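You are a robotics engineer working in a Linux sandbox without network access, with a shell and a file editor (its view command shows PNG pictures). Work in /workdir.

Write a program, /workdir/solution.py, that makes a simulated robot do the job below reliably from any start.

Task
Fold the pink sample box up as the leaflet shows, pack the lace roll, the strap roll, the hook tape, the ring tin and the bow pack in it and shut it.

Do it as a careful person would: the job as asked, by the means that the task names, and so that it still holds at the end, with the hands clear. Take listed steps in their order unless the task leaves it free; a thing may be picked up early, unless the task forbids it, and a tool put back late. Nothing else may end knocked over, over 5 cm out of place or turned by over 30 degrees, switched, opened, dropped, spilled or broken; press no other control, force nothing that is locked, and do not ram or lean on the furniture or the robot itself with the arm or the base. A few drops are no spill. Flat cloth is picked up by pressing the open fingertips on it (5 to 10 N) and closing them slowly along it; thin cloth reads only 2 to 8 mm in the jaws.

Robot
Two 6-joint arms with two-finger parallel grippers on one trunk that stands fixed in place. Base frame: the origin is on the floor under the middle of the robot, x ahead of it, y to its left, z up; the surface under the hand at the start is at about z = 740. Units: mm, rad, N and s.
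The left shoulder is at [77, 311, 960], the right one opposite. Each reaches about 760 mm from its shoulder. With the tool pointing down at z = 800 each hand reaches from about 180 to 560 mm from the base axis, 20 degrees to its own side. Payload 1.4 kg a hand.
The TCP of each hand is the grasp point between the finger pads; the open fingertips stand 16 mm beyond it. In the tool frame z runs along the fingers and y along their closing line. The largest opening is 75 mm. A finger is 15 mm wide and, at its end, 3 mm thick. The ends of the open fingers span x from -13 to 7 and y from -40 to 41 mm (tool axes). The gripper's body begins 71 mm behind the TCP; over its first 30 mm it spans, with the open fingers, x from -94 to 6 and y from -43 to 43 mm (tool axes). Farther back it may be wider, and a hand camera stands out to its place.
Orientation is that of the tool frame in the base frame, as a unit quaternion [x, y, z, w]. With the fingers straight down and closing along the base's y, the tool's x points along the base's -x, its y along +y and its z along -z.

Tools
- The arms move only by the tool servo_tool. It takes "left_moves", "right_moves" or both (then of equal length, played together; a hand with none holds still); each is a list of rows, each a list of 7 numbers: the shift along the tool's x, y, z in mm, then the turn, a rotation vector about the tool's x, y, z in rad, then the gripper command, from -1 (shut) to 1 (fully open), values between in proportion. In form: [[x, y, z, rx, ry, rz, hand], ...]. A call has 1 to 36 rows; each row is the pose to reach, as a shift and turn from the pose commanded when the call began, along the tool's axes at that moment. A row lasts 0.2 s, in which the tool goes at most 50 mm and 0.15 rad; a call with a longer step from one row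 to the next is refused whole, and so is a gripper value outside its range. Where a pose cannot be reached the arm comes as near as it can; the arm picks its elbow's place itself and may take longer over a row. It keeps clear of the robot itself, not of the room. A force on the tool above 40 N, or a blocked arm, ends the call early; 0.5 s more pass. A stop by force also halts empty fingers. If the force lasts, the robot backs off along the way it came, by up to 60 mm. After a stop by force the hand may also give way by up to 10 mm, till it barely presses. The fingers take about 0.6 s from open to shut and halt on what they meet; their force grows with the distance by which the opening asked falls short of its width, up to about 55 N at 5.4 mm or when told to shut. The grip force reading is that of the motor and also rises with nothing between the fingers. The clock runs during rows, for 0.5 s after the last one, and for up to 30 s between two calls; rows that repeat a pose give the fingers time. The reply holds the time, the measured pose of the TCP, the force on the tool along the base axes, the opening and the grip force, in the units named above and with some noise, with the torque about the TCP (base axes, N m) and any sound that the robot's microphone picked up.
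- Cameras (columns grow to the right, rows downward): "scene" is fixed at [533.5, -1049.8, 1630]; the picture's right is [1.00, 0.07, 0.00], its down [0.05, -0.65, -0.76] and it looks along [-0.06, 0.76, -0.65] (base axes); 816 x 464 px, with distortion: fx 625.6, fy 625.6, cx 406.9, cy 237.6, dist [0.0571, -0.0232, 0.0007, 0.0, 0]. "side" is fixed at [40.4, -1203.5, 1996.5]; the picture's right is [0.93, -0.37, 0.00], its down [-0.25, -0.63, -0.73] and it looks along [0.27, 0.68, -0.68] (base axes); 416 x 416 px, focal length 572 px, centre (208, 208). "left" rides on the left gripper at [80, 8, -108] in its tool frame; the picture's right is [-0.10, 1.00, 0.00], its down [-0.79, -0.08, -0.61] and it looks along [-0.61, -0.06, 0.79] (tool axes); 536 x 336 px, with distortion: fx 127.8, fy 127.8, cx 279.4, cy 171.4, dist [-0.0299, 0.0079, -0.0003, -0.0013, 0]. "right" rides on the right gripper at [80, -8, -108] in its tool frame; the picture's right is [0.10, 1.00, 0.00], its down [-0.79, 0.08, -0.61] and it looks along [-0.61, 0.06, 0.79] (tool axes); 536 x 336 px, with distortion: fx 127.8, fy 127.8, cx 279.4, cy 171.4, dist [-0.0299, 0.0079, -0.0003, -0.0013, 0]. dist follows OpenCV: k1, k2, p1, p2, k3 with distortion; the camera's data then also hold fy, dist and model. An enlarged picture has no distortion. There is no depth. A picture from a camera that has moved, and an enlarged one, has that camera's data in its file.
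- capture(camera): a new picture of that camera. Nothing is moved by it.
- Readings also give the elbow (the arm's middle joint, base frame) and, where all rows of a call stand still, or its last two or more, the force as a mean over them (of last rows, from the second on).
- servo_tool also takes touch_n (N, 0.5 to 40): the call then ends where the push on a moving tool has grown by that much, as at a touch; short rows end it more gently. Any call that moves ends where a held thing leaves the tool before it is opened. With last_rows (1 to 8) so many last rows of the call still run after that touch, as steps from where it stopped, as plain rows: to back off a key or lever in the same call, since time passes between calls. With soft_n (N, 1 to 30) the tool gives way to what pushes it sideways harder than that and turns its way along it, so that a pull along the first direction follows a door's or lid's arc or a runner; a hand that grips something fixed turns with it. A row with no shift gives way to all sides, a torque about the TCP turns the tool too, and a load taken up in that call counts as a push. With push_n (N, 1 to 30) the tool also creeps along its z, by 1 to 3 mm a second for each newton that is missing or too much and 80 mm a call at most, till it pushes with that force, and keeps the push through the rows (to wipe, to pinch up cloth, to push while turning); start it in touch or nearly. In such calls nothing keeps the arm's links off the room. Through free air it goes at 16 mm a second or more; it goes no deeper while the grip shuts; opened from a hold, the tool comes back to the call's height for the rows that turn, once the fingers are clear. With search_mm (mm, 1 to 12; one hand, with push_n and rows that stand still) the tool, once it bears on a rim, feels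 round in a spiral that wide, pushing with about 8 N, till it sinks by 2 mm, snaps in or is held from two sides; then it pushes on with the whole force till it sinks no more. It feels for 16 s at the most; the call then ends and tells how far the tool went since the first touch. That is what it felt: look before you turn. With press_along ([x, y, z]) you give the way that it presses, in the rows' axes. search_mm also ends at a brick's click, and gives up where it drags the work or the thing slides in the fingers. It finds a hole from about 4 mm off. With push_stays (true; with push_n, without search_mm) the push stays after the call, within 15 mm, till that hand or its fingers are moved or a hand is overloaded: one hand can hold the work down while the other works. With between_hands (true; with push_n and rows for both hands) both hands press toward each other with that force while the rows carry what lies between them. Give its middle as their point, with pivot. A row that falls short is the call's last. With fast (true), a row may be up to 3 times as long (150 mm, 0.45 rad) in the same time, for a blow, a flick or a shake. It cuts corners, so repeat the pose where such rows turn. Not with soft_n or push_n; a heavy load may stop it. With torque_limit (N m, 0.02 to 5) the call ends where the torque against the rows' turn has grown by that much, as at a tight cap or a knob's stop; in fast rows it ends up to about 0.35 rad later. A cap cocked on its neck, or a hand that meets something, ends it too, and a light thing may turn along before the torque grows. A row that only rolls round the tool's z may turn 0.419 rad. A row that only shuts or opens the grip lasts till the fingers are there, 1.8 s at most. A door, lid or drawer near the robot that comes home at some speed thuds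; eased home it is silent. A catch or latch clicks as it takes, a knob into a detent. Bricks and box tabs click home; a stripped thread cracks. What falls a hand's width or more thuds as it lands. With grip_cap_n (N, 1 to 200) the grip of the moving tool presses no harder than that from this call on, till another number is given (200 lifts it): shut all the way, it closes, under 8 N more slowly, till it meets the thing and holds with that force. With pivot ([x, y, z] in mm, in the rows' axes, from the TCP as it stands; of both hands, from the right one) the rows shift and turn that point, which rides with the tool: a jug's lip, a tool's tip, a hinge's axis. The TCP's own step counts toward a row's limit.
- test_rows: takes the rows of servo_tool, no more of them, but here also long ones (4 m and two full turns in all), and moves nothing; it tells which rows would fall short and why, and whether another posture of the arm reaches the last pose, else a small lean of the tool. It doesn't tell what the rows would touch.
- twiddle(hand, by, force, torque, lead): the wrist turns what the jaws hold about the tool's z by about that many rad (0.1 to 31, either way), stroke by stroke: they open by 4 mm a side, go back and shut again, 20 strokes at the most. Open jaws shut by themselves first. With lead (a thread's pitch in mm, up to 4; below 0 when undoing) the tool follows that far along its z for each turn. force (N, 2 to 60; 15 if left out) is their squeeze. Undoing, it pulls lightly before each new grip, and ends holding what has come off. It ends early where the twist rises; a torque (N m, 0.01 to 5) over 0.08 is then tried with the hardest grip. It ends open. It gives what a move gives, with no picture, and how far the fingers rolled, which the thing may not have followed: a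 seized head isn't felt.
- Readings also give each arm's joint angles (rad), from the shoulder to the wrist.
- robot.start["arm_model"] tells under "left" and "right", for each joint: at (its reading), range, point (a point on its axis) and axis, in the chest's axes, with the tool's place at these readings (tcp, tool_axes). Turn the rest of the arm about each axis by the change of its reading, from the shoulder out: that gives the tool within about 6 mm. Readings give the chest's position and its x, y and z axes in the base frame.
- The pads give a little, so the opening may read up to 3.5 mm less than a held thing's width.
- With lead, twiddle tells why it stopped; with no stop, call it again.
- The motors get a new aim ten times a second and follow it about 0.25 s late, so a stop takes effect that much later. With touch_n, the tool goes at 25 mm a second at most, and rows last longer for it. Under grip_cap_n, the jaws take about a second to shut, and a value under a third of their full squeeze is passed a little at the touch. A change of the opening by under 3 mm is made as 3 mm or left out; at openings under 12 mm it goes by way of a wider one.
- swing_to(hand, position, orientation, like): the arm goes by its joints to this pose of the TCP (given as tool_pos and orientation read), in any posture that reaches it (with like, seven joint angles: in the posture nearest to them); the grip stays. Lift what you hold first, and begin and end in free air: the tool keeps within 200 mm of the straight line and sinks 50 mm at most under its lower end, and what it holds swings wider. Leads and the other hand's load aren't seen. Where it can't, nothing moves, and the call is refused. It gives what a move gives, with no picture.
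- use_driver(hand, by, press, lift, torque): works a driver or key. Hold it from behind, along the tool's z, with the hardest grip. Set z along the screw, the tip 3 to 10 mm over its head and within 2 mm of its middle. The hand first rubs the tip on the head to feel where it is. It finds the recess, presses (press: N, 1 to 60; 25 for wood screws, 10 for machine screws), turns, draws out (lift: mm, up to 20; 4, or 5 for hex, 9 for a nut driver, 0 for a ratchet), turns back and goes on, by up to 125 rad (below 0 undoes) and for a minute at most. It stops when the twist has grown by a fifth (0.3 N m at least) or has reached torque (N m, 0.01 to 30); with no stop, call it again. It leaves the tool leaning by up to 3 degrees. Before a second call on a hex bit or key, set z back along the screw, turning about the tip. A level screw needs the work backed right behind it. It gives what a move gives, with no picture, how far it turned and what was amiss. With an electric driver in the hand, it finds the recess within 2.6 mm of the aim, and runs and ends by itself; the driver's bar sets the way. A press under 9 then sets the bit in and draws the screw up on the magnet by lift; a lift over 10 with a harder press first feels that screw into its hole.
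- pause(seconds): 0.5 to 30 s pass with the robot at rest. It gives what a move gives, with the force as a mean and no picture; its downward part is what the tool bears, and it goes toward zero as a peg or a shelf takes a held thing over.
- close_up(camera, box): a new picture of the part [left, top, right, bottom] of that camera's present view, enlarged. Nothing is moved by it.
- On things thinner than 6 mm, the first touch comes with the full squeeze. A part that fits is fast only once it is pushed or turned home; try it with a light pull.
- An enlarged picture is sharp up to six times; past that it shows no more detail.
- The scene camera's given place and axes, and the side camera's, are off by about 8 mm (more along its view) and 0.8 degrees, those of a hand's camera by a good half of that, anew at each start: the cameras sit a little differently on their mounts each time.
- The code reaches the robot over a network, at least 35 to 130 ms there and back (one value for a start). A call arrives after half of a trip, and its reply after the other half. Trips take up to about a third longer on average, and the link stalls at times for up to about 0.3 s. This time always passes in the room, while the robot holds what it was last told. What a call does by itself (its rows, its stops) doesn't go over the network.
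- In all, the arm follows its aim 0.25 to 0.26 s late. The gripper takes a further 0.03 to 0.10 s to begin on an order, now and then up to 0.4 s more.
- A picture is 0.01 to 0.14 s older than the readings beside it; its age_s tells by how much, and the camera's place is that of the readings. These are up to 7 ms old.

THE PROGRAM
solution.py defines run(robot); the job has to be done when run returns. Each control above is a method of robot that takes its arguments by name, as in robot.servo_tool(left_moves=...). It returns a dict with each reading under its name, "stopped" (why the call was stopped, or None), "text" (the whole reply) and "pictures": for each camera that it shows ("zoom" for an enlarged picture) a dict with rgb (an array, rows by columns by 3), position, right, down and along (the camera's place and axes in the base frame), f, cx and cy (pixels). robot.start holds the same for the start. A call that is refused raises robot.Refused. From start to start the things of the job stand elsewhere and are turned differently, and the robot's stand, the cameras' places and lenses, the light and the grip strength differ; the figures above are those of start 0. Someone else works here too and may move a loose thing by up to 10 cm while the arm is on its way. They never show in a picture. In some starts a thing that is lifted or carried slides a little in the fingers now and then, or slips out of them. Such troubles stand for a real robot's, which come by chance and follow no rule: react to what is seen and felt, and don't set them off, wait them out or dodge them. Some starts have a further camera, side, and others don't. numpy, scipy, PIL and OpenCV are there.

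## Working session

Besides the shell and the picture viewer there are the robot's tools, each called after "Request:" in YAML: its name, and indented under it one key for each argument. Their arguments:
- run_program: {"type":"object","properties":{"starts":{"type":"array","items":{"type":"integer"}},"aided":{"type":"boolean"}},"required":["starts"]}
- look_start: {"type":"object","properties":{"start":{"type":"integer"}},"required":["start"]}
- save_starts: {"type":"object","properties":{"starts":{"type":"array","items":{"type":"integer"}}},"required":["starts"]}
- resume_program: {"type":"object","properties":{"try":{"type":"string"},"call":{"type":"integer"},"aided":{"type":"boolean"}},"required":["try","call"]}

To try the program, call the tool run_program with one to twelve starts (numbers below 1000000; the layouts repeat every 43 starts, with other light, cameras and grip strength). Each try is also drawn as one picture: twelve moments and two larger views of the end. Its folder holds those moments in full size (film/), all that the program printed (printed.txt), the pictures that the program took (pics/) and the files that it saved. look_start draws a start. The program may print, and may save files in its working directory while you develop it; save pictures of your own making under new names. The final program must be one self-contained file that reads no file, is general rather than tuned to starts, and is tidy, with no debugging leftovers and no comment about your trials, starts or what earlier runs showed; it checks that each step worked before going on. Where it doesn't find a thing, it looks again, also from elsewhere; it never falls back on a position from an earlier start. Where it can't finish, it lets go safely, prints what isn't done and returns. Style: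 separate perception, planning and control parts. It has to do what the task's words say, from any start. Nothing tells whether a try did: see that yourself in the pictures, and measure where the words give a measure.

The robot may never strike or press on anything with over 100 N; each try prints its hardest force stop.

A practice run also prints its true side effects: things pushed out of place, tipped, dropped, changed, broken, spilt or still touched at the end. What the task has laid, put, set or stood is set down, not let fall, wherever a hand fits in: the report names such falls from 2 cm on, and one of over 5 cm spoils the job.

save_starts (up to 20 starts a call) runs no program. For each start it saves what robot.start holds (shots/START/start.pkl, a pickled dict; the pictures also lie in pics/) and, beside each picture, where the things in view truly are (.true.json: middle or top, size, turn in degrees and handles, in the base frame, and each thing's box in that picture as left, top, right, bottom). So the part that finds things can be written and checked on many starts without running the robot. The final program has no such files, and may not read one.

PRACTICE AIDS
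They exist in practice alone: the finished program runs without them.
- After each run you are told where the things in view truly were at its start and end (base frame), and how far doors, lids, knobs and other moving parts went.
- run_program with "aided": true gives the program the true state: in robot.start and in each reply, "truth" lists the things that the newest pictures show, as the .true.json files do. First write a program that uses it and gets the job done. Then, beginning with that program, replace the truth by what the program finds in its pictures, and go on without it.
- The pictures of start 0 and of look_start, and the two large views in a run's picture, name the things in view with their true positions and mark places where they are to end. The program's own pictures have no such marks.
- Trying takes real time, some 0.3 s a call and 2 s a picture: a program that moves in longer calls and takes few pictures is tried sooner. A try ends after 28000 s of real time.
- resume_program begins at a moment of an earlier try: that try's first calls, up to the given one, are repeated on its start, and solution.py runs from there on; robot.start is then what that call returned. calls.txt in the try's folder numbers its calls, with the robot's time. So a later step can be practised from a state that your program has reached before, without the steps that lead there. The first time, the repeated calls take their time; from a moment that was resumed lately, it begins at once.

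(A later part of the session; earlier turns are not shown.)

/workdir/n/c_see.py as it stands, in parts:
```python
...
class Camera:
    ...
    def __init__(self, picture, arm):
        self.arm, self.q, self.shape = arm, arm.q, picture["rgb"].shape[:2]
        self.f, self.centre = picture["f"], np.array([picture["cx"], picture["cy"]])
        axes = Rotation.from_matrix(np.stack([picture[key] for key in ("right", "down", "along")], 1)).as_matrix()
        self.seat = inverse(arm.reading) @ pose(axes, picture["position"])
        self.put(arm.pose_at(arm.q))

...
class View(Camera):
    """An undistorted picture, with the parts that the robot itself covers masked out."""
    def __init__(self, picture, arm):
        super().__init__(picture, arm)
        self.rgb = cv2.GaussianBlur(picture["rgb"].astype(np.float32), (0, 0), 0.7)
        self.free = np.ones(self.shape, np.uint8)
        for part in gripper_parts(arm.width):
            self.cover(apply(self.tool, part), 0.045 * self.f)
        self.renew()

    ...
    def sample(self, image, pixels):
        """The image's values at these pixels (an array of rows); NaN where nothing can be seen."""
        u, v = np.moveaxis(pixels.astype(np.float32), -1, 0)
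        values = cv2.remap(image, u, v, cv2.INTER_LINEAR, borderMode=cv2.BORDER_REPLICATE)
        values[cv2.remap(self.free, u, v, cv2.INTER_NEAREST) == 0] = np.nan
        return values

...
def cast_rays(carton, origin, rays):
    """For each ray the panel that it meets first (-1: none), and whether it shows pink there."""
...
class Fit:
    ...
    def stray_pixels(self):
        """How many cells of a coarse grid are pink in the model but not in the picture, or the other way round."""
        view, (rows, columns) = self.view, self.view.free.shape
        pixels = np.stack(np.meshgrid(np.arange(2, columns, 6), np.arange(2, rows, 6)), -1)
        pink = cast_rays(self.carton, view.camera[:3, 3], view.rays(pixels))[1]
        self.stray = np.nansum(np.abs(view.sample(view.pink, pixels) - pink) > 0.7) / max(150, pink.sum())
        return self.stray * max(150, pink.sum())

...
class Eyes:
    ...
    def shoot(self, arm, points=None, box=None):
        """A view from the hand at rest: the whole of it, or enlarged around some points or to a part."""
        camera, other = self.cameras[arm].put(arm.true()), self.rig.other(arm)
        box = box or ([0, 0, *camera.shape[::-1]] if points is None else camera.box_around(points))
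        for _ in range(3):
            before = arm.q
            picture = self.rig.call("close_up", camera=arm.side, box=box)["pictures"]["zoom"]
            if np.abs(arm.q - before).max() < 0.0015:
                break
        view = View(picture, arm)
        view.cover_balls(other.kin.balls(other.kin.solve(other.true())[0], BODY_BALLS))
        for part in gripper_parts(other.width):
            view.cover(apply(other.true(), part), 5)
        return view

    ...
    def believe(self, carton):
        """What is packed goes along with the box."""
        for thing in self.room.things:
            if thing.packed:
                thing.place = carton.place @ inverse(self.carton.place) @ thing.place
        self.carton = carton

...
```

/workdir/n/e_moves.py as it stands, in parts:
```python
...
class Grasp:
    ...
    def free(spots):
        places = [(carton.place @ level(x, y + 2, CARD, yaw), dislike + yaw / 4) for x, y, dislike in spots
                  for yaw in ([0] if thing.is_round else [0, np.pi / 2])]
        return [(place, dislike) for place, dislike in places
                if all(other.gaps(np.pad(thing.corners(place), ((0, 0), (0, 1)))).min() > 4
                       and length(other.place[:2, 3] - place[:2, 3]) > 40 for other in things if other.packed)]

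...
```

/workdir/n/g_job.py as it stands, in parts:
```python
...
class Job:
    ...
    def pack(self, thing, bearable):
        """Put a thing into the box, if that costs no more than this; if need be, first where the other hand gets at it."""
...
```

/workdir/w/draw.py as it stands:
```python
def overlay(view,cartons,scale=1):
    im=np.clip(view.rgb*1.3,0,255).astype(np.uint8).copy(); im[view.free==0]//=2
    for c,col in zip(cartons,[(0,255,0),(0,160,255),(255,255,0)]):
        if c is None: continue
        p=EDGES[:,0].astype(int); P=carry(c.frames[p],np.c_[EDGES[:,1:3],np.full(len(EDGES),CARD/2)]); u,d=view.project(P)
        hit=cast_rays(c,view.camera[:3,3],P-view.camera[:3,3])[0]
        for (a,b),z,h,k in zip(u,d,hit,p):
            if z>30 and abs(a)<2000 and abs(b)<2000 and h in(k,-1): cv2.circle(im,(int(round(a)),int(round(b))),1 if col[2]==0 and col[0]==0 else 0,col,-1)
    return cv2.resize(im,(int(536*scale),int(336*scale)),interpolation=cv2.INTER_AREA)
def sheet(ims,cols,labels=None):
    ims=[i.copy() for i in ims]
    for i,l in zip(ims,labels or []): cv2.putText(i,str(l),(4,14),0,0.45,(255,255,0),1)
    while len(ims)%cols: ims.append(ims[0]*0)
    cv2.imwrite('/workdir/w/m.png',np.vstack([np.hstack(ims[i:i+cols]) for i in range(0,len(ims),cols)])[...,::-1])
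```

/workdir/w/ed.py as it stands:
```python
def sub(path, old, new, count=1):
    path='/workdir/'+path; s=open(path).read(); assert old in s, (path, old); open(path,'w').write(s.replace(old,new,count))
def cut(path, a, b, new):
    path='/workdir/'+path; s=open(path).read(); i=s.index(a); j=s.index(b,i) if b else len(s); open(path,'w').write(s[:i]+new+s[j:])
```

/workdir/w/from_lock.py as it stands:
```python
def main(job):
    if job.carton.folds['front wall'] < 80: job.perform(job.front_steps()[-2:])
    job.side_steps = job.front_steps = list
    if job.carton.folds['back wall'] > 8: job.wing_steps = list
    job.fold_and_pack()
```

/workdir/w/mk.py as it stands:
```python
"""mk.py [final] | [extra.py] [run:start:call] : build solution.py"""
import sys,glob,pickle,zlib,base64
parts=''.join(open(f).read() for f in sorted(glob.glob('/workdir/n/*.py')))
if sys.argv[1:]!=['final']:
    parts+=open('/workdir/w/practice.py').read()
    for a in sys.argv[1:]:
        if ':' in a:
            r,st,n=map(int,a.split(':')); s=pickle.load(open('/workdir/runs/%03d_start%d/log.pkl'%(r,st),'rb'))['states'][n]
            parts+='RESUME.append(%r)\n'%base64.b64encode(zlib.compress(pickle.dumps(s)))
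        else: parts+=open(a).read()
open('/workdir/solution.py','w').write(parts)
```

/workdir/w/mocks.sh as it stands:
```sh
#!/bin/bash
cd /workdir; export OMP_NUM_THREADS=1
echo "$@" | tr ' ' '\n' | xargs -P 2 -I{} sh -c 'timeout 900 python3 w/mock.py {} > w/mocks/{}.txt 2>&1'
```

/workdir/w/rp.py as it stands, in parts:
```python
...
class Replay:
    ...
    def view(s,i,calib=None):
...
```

```bash
cd /workdir; sed -n 190,295p n/c_see.py; cat w/sh.py w/rp.py
```

```text
    return np.where(hit, first, -1).reshape(rays.shape[:-1]), pink.reshape(rays.shape[:-1])


class EdgeMatches:
    """Where, across each edge that should be in view, the picture looks as the model says it should."""

    HALF = 7            # pixels to either side of an edge that are compared

    def __init__(self, view, carton, pivot, reach):
        panels = EDGES[:, 0].astype(int)
        points = edge_points(carton)
        along = np.einsum("nij,nj->ni", carton.frames[panels, :3, :2], EDGES[:, 3:])
        pixels, depths = view.project(points)
        tangents = view.project(points + along)[0] - pixels
        keep = (depths > 40) & (length(tangents) * depths > 0.2 * view.f) & np.isfinite(view.sample(view.pink, pixels[None])[0])
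        panels, points, pixels, depths = panels[keep], points[keep], pixels[keep], depths[keep]
        normals = unit(tangents[keep] @ [[0, 1], [-1, 0]])
        self.count = 0
        if len(panels) < 8:
            return

        def across(steps):
            return pixels[:, None] + normals[:, None] * steps[:, None]

        fine = np.arange(-self.HALF - 2, self.HALF + 2.1, 0.5)
        hits, pink = cast_rays(carton, view.camera[:3, 3], view.rays(across(fine)))
        blur = np.exp(-0.5 * ((fine[:, None] - np.arange(-self.HALF, self.HALF + 1)) / 1.15) ** 2)
        expected = pink @ (blur / blur.sum(0))
        contrast = np.minimum(np.sum(expected ** 2, 1), np.sum((1 - expected) ** 2, 1))
        keep = (contrast > 0.5) & np.any(hits[:, np.abs(fine) < 2.6] == panels[:, None], 1)
        seen = view.sample(view.pink, across(np.arange(-reach - self.HALF - 1, reach + self.HALF + 2)))[keep]
        windows = np.lib.stride_tricks.sliding_window_view(seen, 2 * self.HALF + 1, 1)
        misfit = np.sum((windows - expected[keep, None]) ** 2, 2) / contrast[keep, None]
        before, here, after = misfit[:, :-2], misfit[:, 1:-1], misfit[:, 2:]
        dips = (here <= before) & (here < after)
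        self.quality = np.where(dips, np.clip(1 - here, 0, 1), 0)
        self.offsets = np.arange(-reach, reach + 1) + np.where(dips, 0.5 * (before - after) / (before + after - 2 * here + 1e-9), 0)
        self.judged = np.isfinite(before + after)[:, reach]
        self.panels, self.pixels, self.count = panels[keep], pixels[keep], int(self.judged.sum())

        # How each edge point moves across its edge with the box's turn about the pivot, its shift and each fold.
        points, normals = points[keep], normals[keep]
        slope = np.c_[normals * view.f, -np.sum(normals * (self.pixels - view.centre), 1)] / depths[keep, None] @ view.camera[:3, :3].T
        axes = np.einsum("pij,pj->pi", carton.frames[:, :3, :3], [panel.axis for panel in PANELS.values()])
        creases = carry(carton.frames, np.array([panel.crease for panel in PANELS.values()]))
        folding = np.sum(np.cross(axes, points[:, None] - creases) * slope[:, None], 2) * DEG * TURNED_BY[self.panels]
        self.slopes = np.c_[np.cross(points - pivot, slope), slope, folding]

    def assign(self, change, spread):
        """After a change of the model: how sure each edge's match is, and its offset."""
        weights = self.quality ** 2 * np.exp(-0.5 * ((self.offsets - (self.slopes @ change)[:, None]) / spread) ** 2)
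        total = weights.sum(1) + 1e-12
        return total / (total + 0.15), np.sum(weights * self.offsets, 1) / total


class Fit:
    """The carton fitted to a view. `doubt` holds the prior's spreads: turn about `pivot`, shift, folds."""

    def __init__(self, view, prior, doubt, pivot, wide_search=True):
        self.view, self.prior, self.doubt, self.pivot = view, prior, doubt, pivot
        self.x = np.zeros(len(doubt))
        self.covariance, self.support = np.diag(doubt ** 2), np.zeros(len(NAMES))
        self.share, self.stray, self.score = 0.0, 1.0, -np.inf
        self.refine(((16, 12, 9), (8, 6, 4), (4, 3, 2)) if wide_search else ((6, 4, 3), (3, 2, 2)))

    @property
    def carton(self):
        turn = rot(self.x[:3])
        move = pose(turn, self.pivot - turn @ self.pivot + self.x[3:6])
        return Carton(move @ self.prior.place, {name: self.prior.folds[name] + d for name, d in zip(NAMES, self.x[6:])})

    def refine(self, rounds=((4, 3, 2), (2, 1.5, 1.2))):
        for spreads in rounds:
            matches = EdgeMatches(self.view, self.carton, self.pivot + self.x[3:6], int(2 * spreads[0]) + 2)
            if matches.count < 8:
                return self
            change = np.zeros(len(self.x))
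            for spread in np.repeat(spreads, 2):
                sure, offsets = matches.assign(change, spread)
                weighted = matches.slopes.T * sure / (1.5 + 0.5 * spread) ** 2
                self.covariance = np.linalg.inv(weighted @ matches.slopes + np.diag(self.doubt ** -2))
                change = self.covariance @ (weighted @ offsets - self.x / self.doubt ** 2)
            self.x = self.x + change
        sure = matches.assign(change, 1.5)[0] * matches.judged
        self.share = sure.sum() / matches.count / 0.85
        self.support = np.bincount(matches.panels, sure, len(NAMES))
        self.score = sure.sum() - 0.3 * matches.count - 0.1 * self.stray_pixels() - 0.5 * np.sum((self.x / self.doubt) ** 2)
        return self

    def stray_pixels(self):
        """How many cells of a coarse grid are pink in the model but not in the picture, or the other way round."""
        view, (rows, columns) = self.view, self.view.free.shape
        pixels = np.stack(np.meshgrid(np.arange(2, columns, 6), np.arange(2, rows, 6)), -1)
        pink = cast_rays(self.carton, view.camera[:3, 3], view.rays(pixels))[1]
        self.stray = np.nansum(np.abs(view.sample(view.pink, pixels) - pink) > 0.7) / max(150, pink.sum())
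        return self.stray * max(150, pink.sum())

    @property
    def good(self):
        return self.share > 0.5 and self.support.sum() > 18 and self.stray < 0.2

    @property
    def clean(self):
        return self.good and self.share > 0.78 and self.stray < 0.08


"""sh.py run:start:n ... : overlay of the tracker's result (green) and the fit with true folds (blue)"""
exec(open('/workdir/w/rp.py').read())
LOG['offline']=True; ns['say']=lambda *a:None
ims=[];labels=[];cache={}
for a in sys.argv[1:]:
    run,st,n=map(int,a.split(':'))
    if (run,st) not in cache: cache={(run,st):Replay(run,st)}
    R=cache[run,st]; i=R.index(n); x=R.shots[i]; v=R.view(i); e=R.eyes; e.track(v,x.get('drift',6)); t=true_carton(); g=e.fit
    f=Fit(v.without(e.room.things),t,np.r_[[2*DEG]*3,[8]*3,[0.3]*len(NAMES)],v.tool[:3,3]).refine()
    ims.append(overlay(v,[g.carton,f.carton],1.4)); labels.append('%s fit %.0f/%.2f/%.2f true %.0f/%.2f/%.2f'%(a,g.score,g.share,g.stray,f.score,f.share,f.stray))
    print(labels[-1], [(short(k),round(g.carton.folds[k]),round(t.folds[k]),int(g.support[j])) for j,k in enumerate(NAMES) if abs(g.carton.folds[k]-t.folds[k])>4])
sheet(ims,2,labels)
"""Replay helpers: exec this; then R=Replay(run,start); R.view(i)"""
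import sys,glob,pickle,cv2,numpy as np,copy
sys.path.insert(0,'/workdir/w'); import mock
ns=mock.load(open('/workdir/w/draw.py').read()); globals().update({k:v for k,v in ns.items() if not k.startswith('__') and k!='run'})
class Replay:
    def __init__(s,run,start=None):
        s.dir=glob.glob('/workdir/runs/%03d_start%s'%(run,'*' if start is None else start))[0]; s.start=int(s.dir.split('start')[-1])
        s.log=pickle.load(open(s.dir+'/log.pkl','rb')); s.shots=s.log['shots']
        s.job=Job(mock.Mock(s.start if s.start<20 else 0)); LOG['job']=s.job; s.eyes=s.job.eyes
        if 'kin' in s.log:
            for a,k in zip(s.job.arms,s.log['kin']): vars(a.kin).update(k)
    def index(s,n): return [x['n'] for x in s.shots].index(n)
    def view(s,i,calib=None):
        x=s.shots[i]; LOG['job']=s.job; restore(s.job,x['state']); LOG['truth']=x['truth']; LOG['fresh']=x['fresh']; LOG['n']=x['n']
        if calib is not None:
            LOG['gauge']=calib.get('gauge',np.eye(4)); vars(s.job.room).update(calib['room'])
            for a,d in zip(s.job.arms,calib['arms']):
                for k in 'mount offsets flex eye cast'.split(): setattr(a,k,d[k])
        p=dict(x['picture']); p['rgb']=cv2.imdecode(p['rgb'],1); arm=s.job.arms[x['side']=='right']
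        s.job.rig.call=lambda *a,**k: dict(pictures=dict(zoom=p))
        return s.eyes.shoot(arm)
```

```bash
cd /workdir; export OMP_NUM_THREADS=1; python3 w/sh.py 70:8:655 70:8:661 70:8:662 70:8:698; sed -n 1,120p n/c_see.py; cat w/draw.py
```

```text
70:8:655 fit 48/0.98/0.16 true 49/0.98/0.15 []
70:8:661 fit 48/0.93/0.25 true 50/0.96/0.25 []
70:8:662 fit 56/1.00/0.28 true 56/1.00/0.28 []
70:8:698 fit 59/0.97/0.25 true 59/0.97/0.26 [('wt', 87, 82, 0), ('lfe', 95, 90, 0)]


# ---------------------------------------------------------------------------
# Perception: pictures from the hands' cameras
# ---------------------------------------------------------------------------

# Colours as (log red/green, log blue/green), with the table as grey.
COLOURS = {"table": (0, 0), "card": (0.35, 0.05), "lace roll": (0.82, 0.04), "bow pack": (0.34, 0.6),
           "ring tin": (0.21, -0.62), "hook tape": (0.14, -0.17)}


def gripper_parts(width):
    """The gripper as its camera sees it: convex parts, by their corners in the tool frame."""
    finger = [(8, -1, 17), (8, 4, 17), (-8, -1, 17), (-8, 4, 17), (8, -1, -70), (8, 25, -62), (-90, -1, -70),
              (-90, 12, -70), (-50, 16, -45)]
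    body = [(x, y, z) for x in (8, -94) for y in (-46, 46) for z in (-68, -100)]
    wrist = [(x, y, z) for x in (-5, -85) for y in (-40, 40) for z in (-100, -125)]
    return [[(x, side * (width / 2 + y), z) for x, y, z in finger] for side in (1, -1)] + [body, wrist]


class Camera:
    """A hand's camera, for one of its pictures and at the arm's readings of that time."""

    def __init__(self, picture, arm):
        self.arm, self.q, self.shape = arm, arm.q, picture["rgb"].shape[:2]
        self.f, self.centre = picture["f"], np.array([picture["cx"], picture["cy"]])
        axes = Rotation.from_matrix(np.stack([picture[key] for key in ("right", "down", "along")], 1)).as_matrix()
        self.seat = inverse(arm.reading) @ pose(axes, picture["position"])
        self.put(arm.pose_at(arm.q))

    def put(self, tool):
        self.tool, self.camera = tool, tool @ self.seat @ self.arm.eye
        return self

    def project(self, points):
        """Pixels and depths."""
        local = apply(inverse(self.camera), points)
        return self.f * local[..., :2] / np.maximum(local[..., 2:], 1) + self.centre, local[..., 2]

    def rays(self, pixels):
        flat = (pixels - self.centre) / self.f
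        return np.concatenate([flat, np.ones_like(flat[..., :1])], -1) @ self.camera[:3, :3].T

    def in_clear_field(self, points):
        """Which points show in the part of the picture that the gripper leaves free."""
        pixels, depths = self.project(points)
        aside, down = np.moveaxis((pixels - self.centre) / self.f, -1, 0)
        return (depths > 40) & (np.abs(aside) < 1.7) & (down > -1.25) & (down < np.where(np.abs(aside) > 0.75, 0.5, -0.05))

    def box_around(self, points):
        """The part of the picture that holds these points, to be enlarged."""
        size = np.array(self.shape[::-1])
        pixels = np.clip(self.project(points)[0], 0, size * [1, 0.75])
        middle, half = (pixels.max(0) + pixels.min(0)) / 2, (pixels.max(0) - pixels.min(0)) / 2 + 25
        half = size * np.clip(np.max(half / size), 0.22, 0.42)
        middle = np.clip(middle, half, size - half)
        return [int(v) for v in (*(middle - half), *(middle + half))]


class View(Camera):
    """An undistorted picture, with the parts that the robot itself covers masked out."""

    def __init__(self, picture, arm):
        super().__init__(picture, arm)
        self.rgb = cv2.GaussianBlur(picture["rgb"].astype(np.float32), (0, 0), 0.7)
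        self.free = np.ones(self.shape, np.uint8)
        for part in gripper_parts(arm.width):
            self.cover(apply(self.tool, part), 0.045 * self.f)
        self.renew()

    def renew(self):
        """Take the arm's present calibration and its camera's colour cast into account."""
        self.put(self.arm.pose_at(self.q))
        logs = np.log(self.rgb + 6)
        self.chroma = logs[..., ::2] - logs[..., 1:2] - self.arm.cast.astype(np.float32)
        self.brightness = logs.mean(2)
        red, blue = np.moveaxis(self.chroma, 2, 0)
        foreign = np.maximum(np.abs(blue - 0.04) - 0.17, red - 0.75)
        self.pink = np.clip((red - 0.04) / 0.26, 0, 1) * np.clip(1 - foreign / 0.1, 0, 1)
        return self

    def balance(self):
        """Learn the camera's colour cast from the greyish parts of the picture."""
        greyish = (length(self.chroma) < 0.2) & (self.free > 0) & (self.brightness > np.median(self.brightness))
        self.arm.cast = self.arm.cast + np.median(self.chroma[greyish], 0)
        return self.renew()

    def without(self, things):
        """The same view with these things masked out."""
        view = copy.copy(self)
        view.free = self.free.copy()
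        for thing in things:
            if thing.place is not None:
                view.cover(thing.corners(), 4)
        return view

    def cover(self, corners, margin):
        """Leave a convex body out of account."""
        pixels, depths = self.project(corners)
        if depths.min() > 5:
            hull = cv2.convexHull(np.int32(np.clip(pixels, -5000, 5000)))
            cv2.fillConvexPoly(self.free, hull, 0)
            cv2.polylines(self.free, [hull], True, 0, int(2 * margin) + 1)

    def cover_balls(self, balls):
        around = unit([v for v in itertools.product((-1, 0, 1), repeat=3) if any(v)])
        for ball in balls:
            self.cover(ball[:3] + ball[3] * around, 2)

    def sample(self, image, pixels):
        """The image's values at these pixels (an array of rows); NaN where nothing can be seen."""
        u, v = np.moveaxis(pixels.astype(np.float32), -1, 0)
        values = cv2.remap(image, u, v, cv2.INTER_LINEAR, borderMode=cv2.BORDER_REPLICATE)
        values[cv2.remap(self.free, u, v, cv2.INTER_NEAREST) == 0] = np.nan
        return values

    def from_above(self, image, points):
        pixels, depths = self.project(points)
        return self.sample(image, np.where(depths[..., None] > 20, pixels, -9))

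def overlay(view,cartons,scale=1):
    im=np.clip(view.rgb*1.3,0,255).astype(np.uint8).copy(); im[view.free==0]//=2
    for c,col in zip(cartons,[(0,255,0),(0,160,255),(255,255,0)]):
        if c is None: continue
        p=EDGES[:,0].astype(int); P=carry(c.frames[p],np.c_[EDGES[:,1:3],np.full(len(EDGES),CARD/2)]); u,d=view.project(P)
        hit=cast_rays(c,view.camera[:3,3],P-view.camera[:3,3])[0]
        for (a,b),z,h,k in zip(u,d,hit,p):
            if z>30 and abs(a)<2000 and abs(b)<2000 and h in(k,-1): cv2.circle(im,(int(round(a)),int(round(b))),1 if col[2]==0 and col[0]==0 else 0,col,-1)
    return cv2.resize(im,(int(536*scale),int(336*scale)),interpolation=cv2.INTER_AREA)
def sheet(ims,cols,labels=None):
    ims=[i.copy() for i in ims]
    for i,l in zip(ims,labels or []): cv2.putText(i,str(l),(4,14),0,0.45,(255,255,0),1)
    while len(ims)%cols: ims.append(ims[0]*0)
    cv2.imwrite('/workdir/w/m.png',np.vstack([np.hstack(ims[i:i+cols]) for i in range(0,len(ims),cols)])[...,::-1])
```

View /workdir/w/m.png

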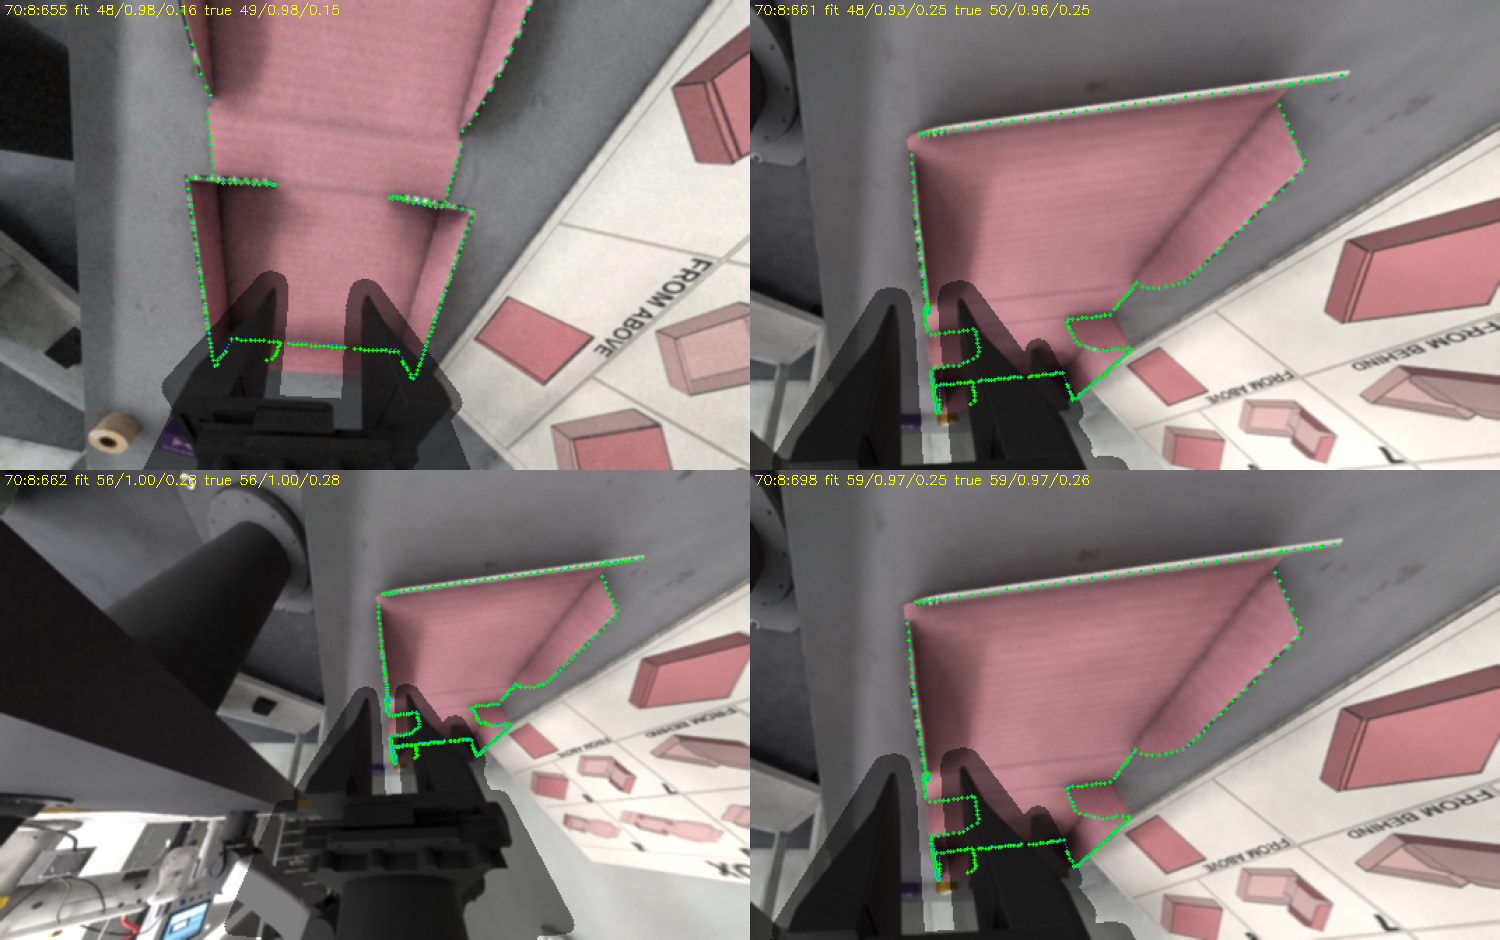

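```bash
cd /workdir; cat > /tmp/e1.py <<'EOF'
import sys; sys.path.insert(0,'/workdir/w')
from ed import *
cut('n/c_see.py','    def stray_pixels(self):','    @property\n    def good','''    def stray_pixels(self):
        """How many cells of a coarse grid are pink in the model but not in the picture, or pink on the table where it should be bare."""
        view, (rows, columns) = self.view, self.view.free.shape
        pixels = np.stack(np.meshgrid(np.arange(2, columns, 6), np.arange(2, rows, 6)), -1)
        rays, eye = view.rays(pixels), view.camera[:3, 3]
        pink = cast_rays(self.carton, eye, rays)[1]
        ahead = eye[0] + rays[..., 0] * (self.prior.place[2, 3] - eye[2]) / np.minimum(rays[..., 2], -1e-3)
        judged = (pink > 0) | (ahead > view.table[0]) & (ahead < view.table[1])
        self.stray = np.sum(judged & (np.abs(view.sample(view.pink, pixels) - pink) > 0.7)) / max(150, pink.sum())
        return self.stray * max(150, pink.sum())

''')
sub('n/c_see.py','''    def __init__(self, picture, arm):
        super().__init__(picture, arm)
''','''    def __init__(self, picture, arm, room):
        super().__init__(picture, arm)
        self.table = room.near_edge - 100, room.leaflet_foot        # in x: where nothing but the box is pink
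''')
sub('n/c_see.py','view = View(picture, arm)','view = View(picture, arm, self.room)')
sub('n/g_job.py','''            for thing in self.room.things:
                self.pack(thing, bearable)''','''            for thing in sorted(self.room.things, key=lambda thing: thing.is_round):        # a block needs more choice of places
                self.pack(thing, bearable)''')
EOF
python3 /tmp/e1.py; export OMP_NUM_THREADS=1; python3 w/sh.py 70:8:655 70:8:661 70:8:662 70:8:698;  python3 w/mk.py w/from_lock.py 70:8:652 61:0:399; (nohup nice -n 19 w/mocks.sh 9 13 16 18 > /dev/null 2>&1 &)
```

```text
70:8:655 fit 70/0.98/0.00 true 70/0.98/0.00 []
70:8:661 fit 75/0.93/0.00 true 78/0.96/0.00 []
70:8:662 fit 67/1.00/0.01 true 67/1.00/0.00 []
70:8:698 fit 88/0.97/0.00 true 87/0.97/0.00 [('wt', 87, 82, 0), ('lfe', 95, 90, 0)]
```

Request:
resume_program:
  try: "070_start8"
  call: 652
  aided: true

```text
start 8: the program ran to its end; ended at 1908 s after 474 calls; force stops 0; side effects: none; picture: runs/071_start8/film.png
truly, at the start (base frame, mm): pink sample box middle [437.0, 170.0, 741.0], turned 17.0 degrees; lace roll middle [688.0, 434.0, 752.0], turned 0.0 degrees; pink sample box inside top [436.0, 172.0, 743.0], turned 17.0 degrees; strap roll middle [524.0, 506.0, 749.0], turned -83.0 degrees; hook tape middle [338.0, -212.0, 754.0], turned -118.0 degrees; ring tin middle [365.0, -137.0, 750.0], turned -81.0 degrees; bow pack middle [412.0, -317.0, 751.0], turned -5.0 degrees; pink sample box left back ear middle [288.0, 232.0, 741.0], turned to 0.0 degrees (shut 90.0, open 0.0); pink sample box left side middle [318.0, 133.0, 741.0], turned to 0.0 degrees (shut 90.0, open 0.0); pink sample box back wall middle [406.0, 270.0, 741.0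], turned to -0.0 degrees (shut 90.0, open 0.0); pink sample box left front ear middle [350.0, 31.0, 741.0], turned to -0.0 degrees (shut 90.0, open 0.0); pink sample box left lid wing middle [266.0, 333.0, 741.0], turned to 0.0 degrees (shut 90.0, open 0.0); pink sample box lid middle [376.0, 364.0, 741.0], turned to -0.0 degrees (shut 90.0, open 0.0); pink sample box front wall middle [468.0, 71.0, 741.0], turned to -0.0 degrees (shut 90.0, open 0.0); pink sample box right back ear middle [524.0, 306.0, 741.0], turned to 0.0 degrees (shut 90.0, open 0.0); pink sample box wall top middle [476.0, 46.0, 741.0], turned to -0.0 degrees (shut 90.0, open 0.0)
truly, at the end (base frame, mm): pink sample box middle [417.0, 9.0, 741.0], turned 36.0 degrees; lace roll middle [490.0, 9.0, 755.0], turned -47.0 degrees; pink sample box inside top [416.0, 11.0, 743.0], turned 36.0 degrees; strap roll middle [365.0, -5.0, 752.0], turned 10.0 degrees; hook tape middle [451.0, 59.0, 757.0], turned -11.0 degrees; ring tin middle [416.0, 13.0, 753.0], turned 13.0 degrees; bow pack middle [391.0, -43.0, 754.0], turned 34.0 degrees; pink sample box lid flap middle [336.0, 121.0, 921.0], turned to -14.4 degrees (shut 90.0, open 0.0); pink sample box lid middle [341.0, 114.0, 827.0], turned to 75.5 degrees (shut 90.0, open 0.0); pink sample box right lid wing middle [430.0, 157.0, 831.0], turned to 88.8 degrees (shut 90.0, open 0.0); pink sample box left lid wing middle [272.0, 42.0, 831.0], turned to 87.4 degrees (shut 90.0, open 0.0); pink sample box left front ear middle [405.0, -97.0, 763.0], turned to 89.6 degrees (shut 90.0, open 0.0); pink sample box right back ear middle [435.0, 115.0, 764.0], turned to 99.0 degrees (shut 90.0, open 0.0); pink sample box back wall middle [356.0, 93.0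, 746.0], turned to 11.9 degrees (shut 90.0, open 0.0); pink sample box left side middle [336.0, -50.0, 764.0], turned to 91.7 degrees (shut 90.0, open 0.0); pink sample box left back ear middle [312.0, 25.0, 763.0], turned to 99.4 degrees (shut 90.0, open 0.0)
truly, parts that move: pink sample box left back ear turns from 90 (shut) to 0 (open) degrees: 0 at the start, 0 to 123.5 on the way, 99.4 at the end; pink sample box left side turns from 90 (shut) to 0 (open) degrees: 0 at the start, 0 to 91.7 on the way, 91.7 at the end; pink sample box back wall turns from 90 (shut) to 0 (open) degrees: -0 at the start, -0.2 to 45.6 on the way, 11.9 at the end; pink sample box left front ear turns from 90 (shut) to 0 (open) degrees: -0 at the start, -0 to 102.8 on the way, 89.6 at the end; pink sample box left lid wing turns from 90 (shut) to 0 (open) degrees: 0 at the start, 0 to 154.4 on the way, 87.4 at the end; pink sample box lid turns from 90 (shut) to 0 (open) degrees: -0 at the start, -3.9 to 127.5 on the way, 75.5 at the end; pink sample box front wall turns from 90 (shut) to 0 (open) degrees: -0 at the start, -0 to 91.7 on the way, 89.4 at the end; pink sample box right back ear turns from 90 (shut) to 0 (open) degrees: 0 at the start, 0 to 165.4 on the way, 99 at the end
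packing the bow pack: the box has been moved; trying again
shutting the lid: the box is not as expected; trying again
shutting the lid: the box is not as expected; trying again
shutting the lid: the box is not as expected; trying again
shutting the lid: the box is not as expected; trying again
shutting the lid: the box is not as expected; trying again
1126/1907s FAILED shutting the lid Trouble('it does not stay as it should')
```

```bash
cd /workdir; head -n 95 runs/071_start8/log.txt | cut -c1-200; for i in 9 13 16 18; do tail -n 1 w/mocks/$i.txt; done
```

```text
652/0s == state: lifting the lid
652/0s >> crease_lid WingLift(l name=left lid wing side=-1 lean=-20 along=20.0 follow=0.5) Hold(r lean=12 spot=(0, 10) turn=90 tilt=0) cost 0.8
655/1161s  see r  0.97/109/0.00 (497 -22 17) fw=87 wt=86 iw=98 lf=66 rs=88 rfe=90 rbe=86 rlw=88 ls=88 lfe=92 lbe=87 llw=88 | err [1.4 2.1 0.5] -0.7 fw:-2 wt:+4 iw:+2 lfe:+3 0.0s
660/1170s  see l  0.97/136/0.00 (495 -23 17)  | err [-0.4  1.4 -0.5] -0.7 fw:-2 wt:+4 iw:+2 0.0s
670/1188s  see l  0.99/120/0.00 (496 -21 18) bw=15 | err [0.6 3.1 0.3] -0.5 fw:-2 wt:+4 iw:+2 0.2s
670/1188s == state: standing the back wall up
670/1188s >> stand_lid LidPush(l name=back wall side=1 lean=0 along=0) Hold(r lean=0 spot=(20, -20) turn=150 tilt=-25) cost 1.7
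673/1195s  see r  0.94/91/0.00 (496 -23 17)  | err [1.2 1.4 0.1] -0.7 fw:-2 wt:+4 iw:+2 lfe:+3 0.0s
678/1203s  see l  0.95/119/0.00 (497 -24 18)  | err [1.5 0.1 0.1] -0.6 wt:+2 iw:+4 lfe:+3 0.1s
686/1225s  see r  0.73/69/0.02 (500 -32 18) bw=34 lid=9 rbe=91 rlw=91 | err [ 0.3 -2.1  0.7] -0.6 wt:+2 iw:+4 lid:-39 lf:+60 rs:-3 rbe:-7 lfe:+3 0.4s
686/1225s == state: bow pack(2.6,)
686/1225s >> transfer Grasp(r lean=0 turn=0) Grasp(r lean=0 turn=180) cost 0.0 [ 409. -314.] -> [457. -79.] [-55. -31.]
690/1232s  spot 0.81 bow [0.5 1.2] 1 moved [ 0.8 -0.2]
697/1243s  see r  0.77/76/0.02 (462 28 18) bw=37 lid=16 ls=91 lbe=91 | err [-0.8 -0.9 -0.3] -0.1 wt:+2 iw:+4 rs:-3 rbe:-5 ls:+2 lfe:+3 lbe:-8 0.1s
706/1256s  spot 0.92 bow [0.3 2. ] 0 moved [0.8 0.8]
706/1256s TROUBLE the box has been moved
706/1256s        703 r tip [-159. -307.    9.] aim [-159. -308.    9.] F [ 0. -0.  1.] ask 49 w 49.1/0
706/1256s        704 r tip [-160. -307.   80.] aim [-159. -308.   80.] F [ 1. -0. -2.] ask 49 w 49.1/0
706/1256s        705 r tip [-159. -307.   82.] aim [-159. -308.   80.] F [-0.  0. -1.] ask 75 w 75.0/0
721/1268s  see l  0.85/100/0.06 (460 29 19)  | err [-2.5  0.1 -0. ] 0.7 bw:+30 lid:-40 lf:+79 rbe:-5 ls:+2 lfe:+3 lbe:-8 0.1s
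721/1268s  see r  0.70/84/0.06 (454 29 17) lf=63 rs=85 | err [-9.   0.6  0.8] -1.1 bw:+29 lid:-41 lf:+76 rbe:-4 ls:+2 lfe:+3 lbe:-8 0.2s
721/1268s  things lace [-3.7 -3.6] 0.10; strap [ 1.1 -2.6] 0.77; hook [-1.2  2.8] 0.91; ring [ 0.2 -2.4] 0.47; bow [-0.8  1.9] 0 0.86
729/1273s  see l  0.70/120/0.16 (463 30 19) lfe=96 | err [ 0.6  1.2 -0.7] 0.4 wt:+3 bw:+29 lid:-41 lf:+76 rbe:-4 lfe:+6 lbe:-7 0.2s
729/1273s  see r  0.78/114/0.03 (462 26 18) rbe=95 | err [-1.1 -2.4 -0. ] -0.2 wt:+3 bw:+28 lid:-42 lf:+75 rbe:-3 lfe:+6 lbe:-7 0.1s
729/1273s  things lace [-3.7 -3.6] 0.57
729/1273s >> transfer Grasp(r lean=0 turn=0) Grasp(r lean=0 turn=180) cost 0.1 [ 409. -314.] -> [420. -20.] [-55. -31.]
733/1279s  spot 0.79 bow [0.  2.7] 0 moved [0.8 0.8]
741/1292s  see r  0.84/67/0.02 (462 29 18) fw=91 lbe=94 | err [-0.3  0.8 -1. ] 0.1 wt:+3 iw:+4 bw:+29 rs:-2 ls:+2 lfe:+6 lbe:-4 0.0s
748/1301s  spot 0.84 bow [1.9 1.1] 0 moved [-0.2 -0.2]
748/1301s == state: lace roll(2.6,)
748/1301s >> transfer Grasp(l lean=-35 turn=200) Grasp(l lean=-35 turn=120) cost 1.1 [672. 435.] -> [525.  18.] [ 55. -31.]
753/1311s  spot 0.71 lace [-2.7 -4.6] moved [ 1. -1.]
763/1332s  see l  0.82/28/0.01 (460 29 19)  | err [-2.5  0.1 -1.2] 0.6 wt:+3 iw:+4 bw:+29 ls:+2 lfe:+7 0.0s
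770/1340s  spot 0.94 lace [-0.5  1.2] moved [ 5. -4.]
770/1340s == state: strap roll(2.6,)
770/1340s >> transfer Grasp(l lean=0 turn=100) Grasp(l lean=0 turn=140) cost 0.1 [512. 506.] -> [397.  44.] [-55.  35.]
773/1348s  spot 0.83 strap [4.1 5.4] moved [3. 8.]
781/1367s  see l  0.83/91/0.01 (462 29 19) bw=34 rbe=97 lbe=98 | err [-0.7 -0.4 -0.3] -0.3 wt:+3 iw:+4 bw:+27 lid:-39 ls:+2 lfe:+6 0.0s
789/1378s  spot 0.71 strap [-0.  2.] moved [ 5. -0.]
789/1378s == state: hook tape(2.6,)
789/1378s >> transfer Grasp(r lean=-35 turn=100) Grasp(r lean=-35 turn=200) cost 1.6 [ 319. -330.] -> [503.  81.] [55. 35.]
794/1388s  spot 0.95 hook [-0.2  0.8] moved [ 1. -2.]
802/1403s  see r  0.80/45/0.01 (461 30 18) lid=12 rs=88 | err [-1.2  0.5 -0.5] -0.8 wt:+3 iw:+4 bw:+25 lid:-42 0.0s
811/1415s  spot 0.82 hook [ 1.1 -0. ] moved [-2. -1.]
811/1415s == state: ring tin(2.6,)
811/1415s >> transfer Grasp(r lean=-12 turn=80) Grasp(r lean=-12 turn=180) cost 0.5 [ 499. -303.] -> [461.  32.] [0. 2.]
814/1421s  spot 0.82 ring [-1.3 -0.9] moved [-1.5  1.5]
823/1436s  see r  0.79/69/0.01 (463 30 19) lid=16 rlw=88 | err [ 0.4  0.8 -0.3] -0.3 fw:+3 wt:+3 iw:+4 rbe:+2 lfe:+6 0.0s
832/1448s  spot 0.53 ring [2.2 1.3] moved [-1.5 -0.5]
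832/1448s == state: shutting the lid
832/1448s best_place from cost 3.1: stay [] 7s
832/1448s >> shut_lid LidPush(l name=back wall side=1 lean=8 along=25) Tuck(r name=front wall side=-1 lean=-16 along=30) cost 3.1
835/1459s  see r  0.77/121/0.02 (462 31 19)  | err [-0.4  1.   0.3] -0.6 wt:+3 iw:+4 rs:-2 lfe:+6 0.2s
840/1468s  see l  0.87/72/0.10 (463 28 18) ls=89 llw=91 | err [ 0.1 -1.9 -0.4] -1.0 wt:+4 iw:+5 lf:+77 lfe:+7 0.2s
865/1512s  see r BAD 0.69/47/0.77 (488 185 0) bw=51 lid=52 llw=88 | err [ -3.6 241.4   0.1] -6.1 wt:+3 iw:+5 bw:+37 lid:-32 lf:+77 rlw:-2 0.5s
866/1512s  see r  0.77/57/0.14 (492 -55 5) bw=53 lid=33 | err [0.1 0.2 0.5] -0.6 wt:+3 iw:+6 bw:+39 lid:-51 lf:+77 rlw:-2 llw:+2 0.5s
866/1512s == state: shutting the lid
866/1512s best_place from cost 10.0: (array([410.,   0.]), 40) [] 6s
866/1512s >> draw Clasp(r name=left side side=1 lean=-20 along=0) cost 0.2
866/1512s route left cost 23.8
871/1530s  see r  0.75/82/0.02 (492 -53 4) bw=46 lf=77 | err [ 0.1  2.5 -0.7] -0.9 wt:+4 iw:+6 bw:+34 lid:-43 lfe:+8 llw:+2 0.2s
880/1544s  see r  0.77/85/0.02 (415 -3 38) wt=89 | err [ 0.7  2.2 -0.5] 0.1 wt:+4 iw:+6 bw:+33 lid:-42 lfe:+8 llw:+2 0.2s
880/1544s >> shut_lid LidPush(l name=back wall side=1 lean=24 along=25) Tuck(r name=front wall side=-1 lean=-8 along=30) cost 2.4
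882/1548s  see r  0.78/127/0.02 (415 -4 38) lid=30 | err [ 1.   1.6 -0.1] 0.0 wt:+5 iw:+6 lfe:+8 lbe:-2 0.2s
887/1556s  see l  0.69/33/0.16 (414 -4 38) bw=40 lid=26 | err [ 0.1  1.3 -0.1] -0.4 fw:-2 wt:+5 iw:+6 lid:-47 lf:+91 rs:-2 lfe:+6 0.1s
910/1598s  see r BAD 0.50/64/1.42 (359 191 23) bw=51 lid=50 | err [-101.3  263.8    0.1] 3.6 wt:+5 iw:+6 bw:+36 lid:-34 lf:+89 lfe:+6 0.8s
911/1598s  see r BAD 0.71/50/0.45 (440 -17 20) lf=73 ls=91 llw=87 | err [-19.4  54.6  -0.2] 1.1 wt:+5 iw:+6 bw:+27 lid:-56 lf:+88 lfe:+6 0.6s
911/1598s TROUBLE the box is not as expected
911/1598s        906 l tip [ 26.  56. 130.] aim [ 25.  53. 130.] F [-4.  8. -1.] ask 36 w 35.6/0
911/1598s        907 r tip [ -30. -101.   71.] aim [-30. -99.  72.] F [11. -7. -1.] ask 0 w 0.0/44
911/1598s        908 r tip [ -23. -106.  135.] aim [ -24. -104.  128.] F [ 4. -2.  1.] ask 0 w 0.0/44
920/1612s  see l  0.67/27/0.18 (427 -3 27) bw=62 lid=52 lf=71 | err [-32.9  68.2   0.6] 8.3 bw:+50 lid:-24 lf:+85 rs:-2 rbe:-2 lfe:+6 lbe:-3 1.1s
924/1621s  see r BAD 0.36/47/0.46 (431 -5 19) fw=87 rs=84 rfe=95 | err [-28.7  67.    0.7] 0.2 bw:+52 lid:-24 lf:+86 rbe:-2 ls:-3 lfe:+7 lbe:-3 llw:+4 0.2s
925/1621s  see r BAD 0.33/42/0.43 (443 -11 16) rs=91 | err [-16.3  60.2  -0.2] -2.8 bw:+49 lid:-24 lf:+86 rbe:-2 lfe:+7 lbe:-3 0.2s
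935/1632s  see l BAD 0.75/24/0.22 (410 4 25) bw=59 lf=75 | err [-49.7  76.1  -0.4] 5.7 wt:+5 iw:+6 lid:-21 lf:+90 lfe:+6 0.1s
935/1632s  see r BAD 0.40/11/0.47 (458 -1 28) bw=65 | err [-1.9 70.3  0.2] 8.3 wt:+5 iw:+6 lid:-22 lf:+86 lfe:+6 0.2s
935/1632s  things 
943/1636s  see l BAD 0.76/35/0.26 (425 39 21) lf=76 | err [-34.5 111.3  -0.4] 1.4 wt:+5 iw:+6 lid:-20 lf:+91 lfe:+6 0.2s
943/1636s  see r BAD 0.41/56/1.79 (537 219 57) rfe=86 | err [ 77.7 291.9   0.1] 37.6 wt:+5 iw:+6 lid:-22 lf:+86 lfe:+7 0.2s
943/1636s  things 
951/1640s  see l BAD 0.54/19/0.39 (422 1 23) bw=60 | err [-37.4  73.6  -0.1] 4.0 wt:+5 iw:+6 lid:-22 lf:+87 lfe:+6 0.2s
951/1640s  see r BAD 0.84/80/1.23 (460 -73 18) wt=93 iw=103 rfe=85 lfe=93 | err [ 0.6 -1.9 -0.1] -0.8 fw:+2 wt:+8 iw:+9 lid:-22 lf:+86 lfe:+3 0.2s
951/1640s  things 
959/1646s  see l  0.71/35/0.14 (429 0 24) bw=66 lid=56 lf=74 | err [-30.8  72.3  -0.1] 4.5 wt:+5 iw:+6 lid:-18 lf:+89 lfe:+6 0.2s
959/1646s  see r BAD 0.46/58/0.49 (452 -74 20) fw=85 bw=60 rs=83 | err [-7.8 -2.9  0.5] 1.0 fw:-4 wt:+5 iw:+6 lid:-18 lf:+90 lfe:+7 0.2s
959/1646s  things 
959/1646s == state: shutting the lid
959/1646s best_place from cost 2.7: stay [] 5s
959/1646s >> shut_lid LidPush(l name=back wall side=1 lean=8 along=25) Tuck(r name=front wall side=-1 lean=-16 along=30) cost 2.7
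962/1656s  see r BAD 0.34/50/0.60 (412 131 8) ls=105 llw=77 | err [-48.3 203.5  -0.3] -11.3 wt:+5 iw:+6 lid:-16 ls:+16 lfe:+6 lbe:-3 llw:-11 0.1s
963/1656s  see r BAD 0.39/62/0.61 (405 153 9) bw=62 lid=53 llw=79 | err [-54.7 225.2   0.3] -10.5 wt:+5 iw:+6 lid:-21 ls:-2 lfe:+6 lbe:-3 llw:-9 0.2s
963/1656s TROUBLE the box is not as expected
963/1656s        956 r tip [-237. -342.  248.] aim [-235. -343.  250.] F [-0.  1. -2.] ask 75 w 74.8/0
963/1656s        960 l tip [ 13. 455. 214.] aim [ 13. 455. 214.] F [ 2. -0.  0.] ask 75 w 74.6/0
963/1656s        961 r tip [-25. -80.  85.] aim [-25. -79.  85.] F [ 5. -0. -0.] ask 0 w 30.4/0
cpu 77.27505111694336 calls 739 looks 89
Trouble: the hands cannot get it into the box
cpu 111.80205488204956 calls 779 looks 93
cpu 67.73219323158264 calls 792 looks 99
```

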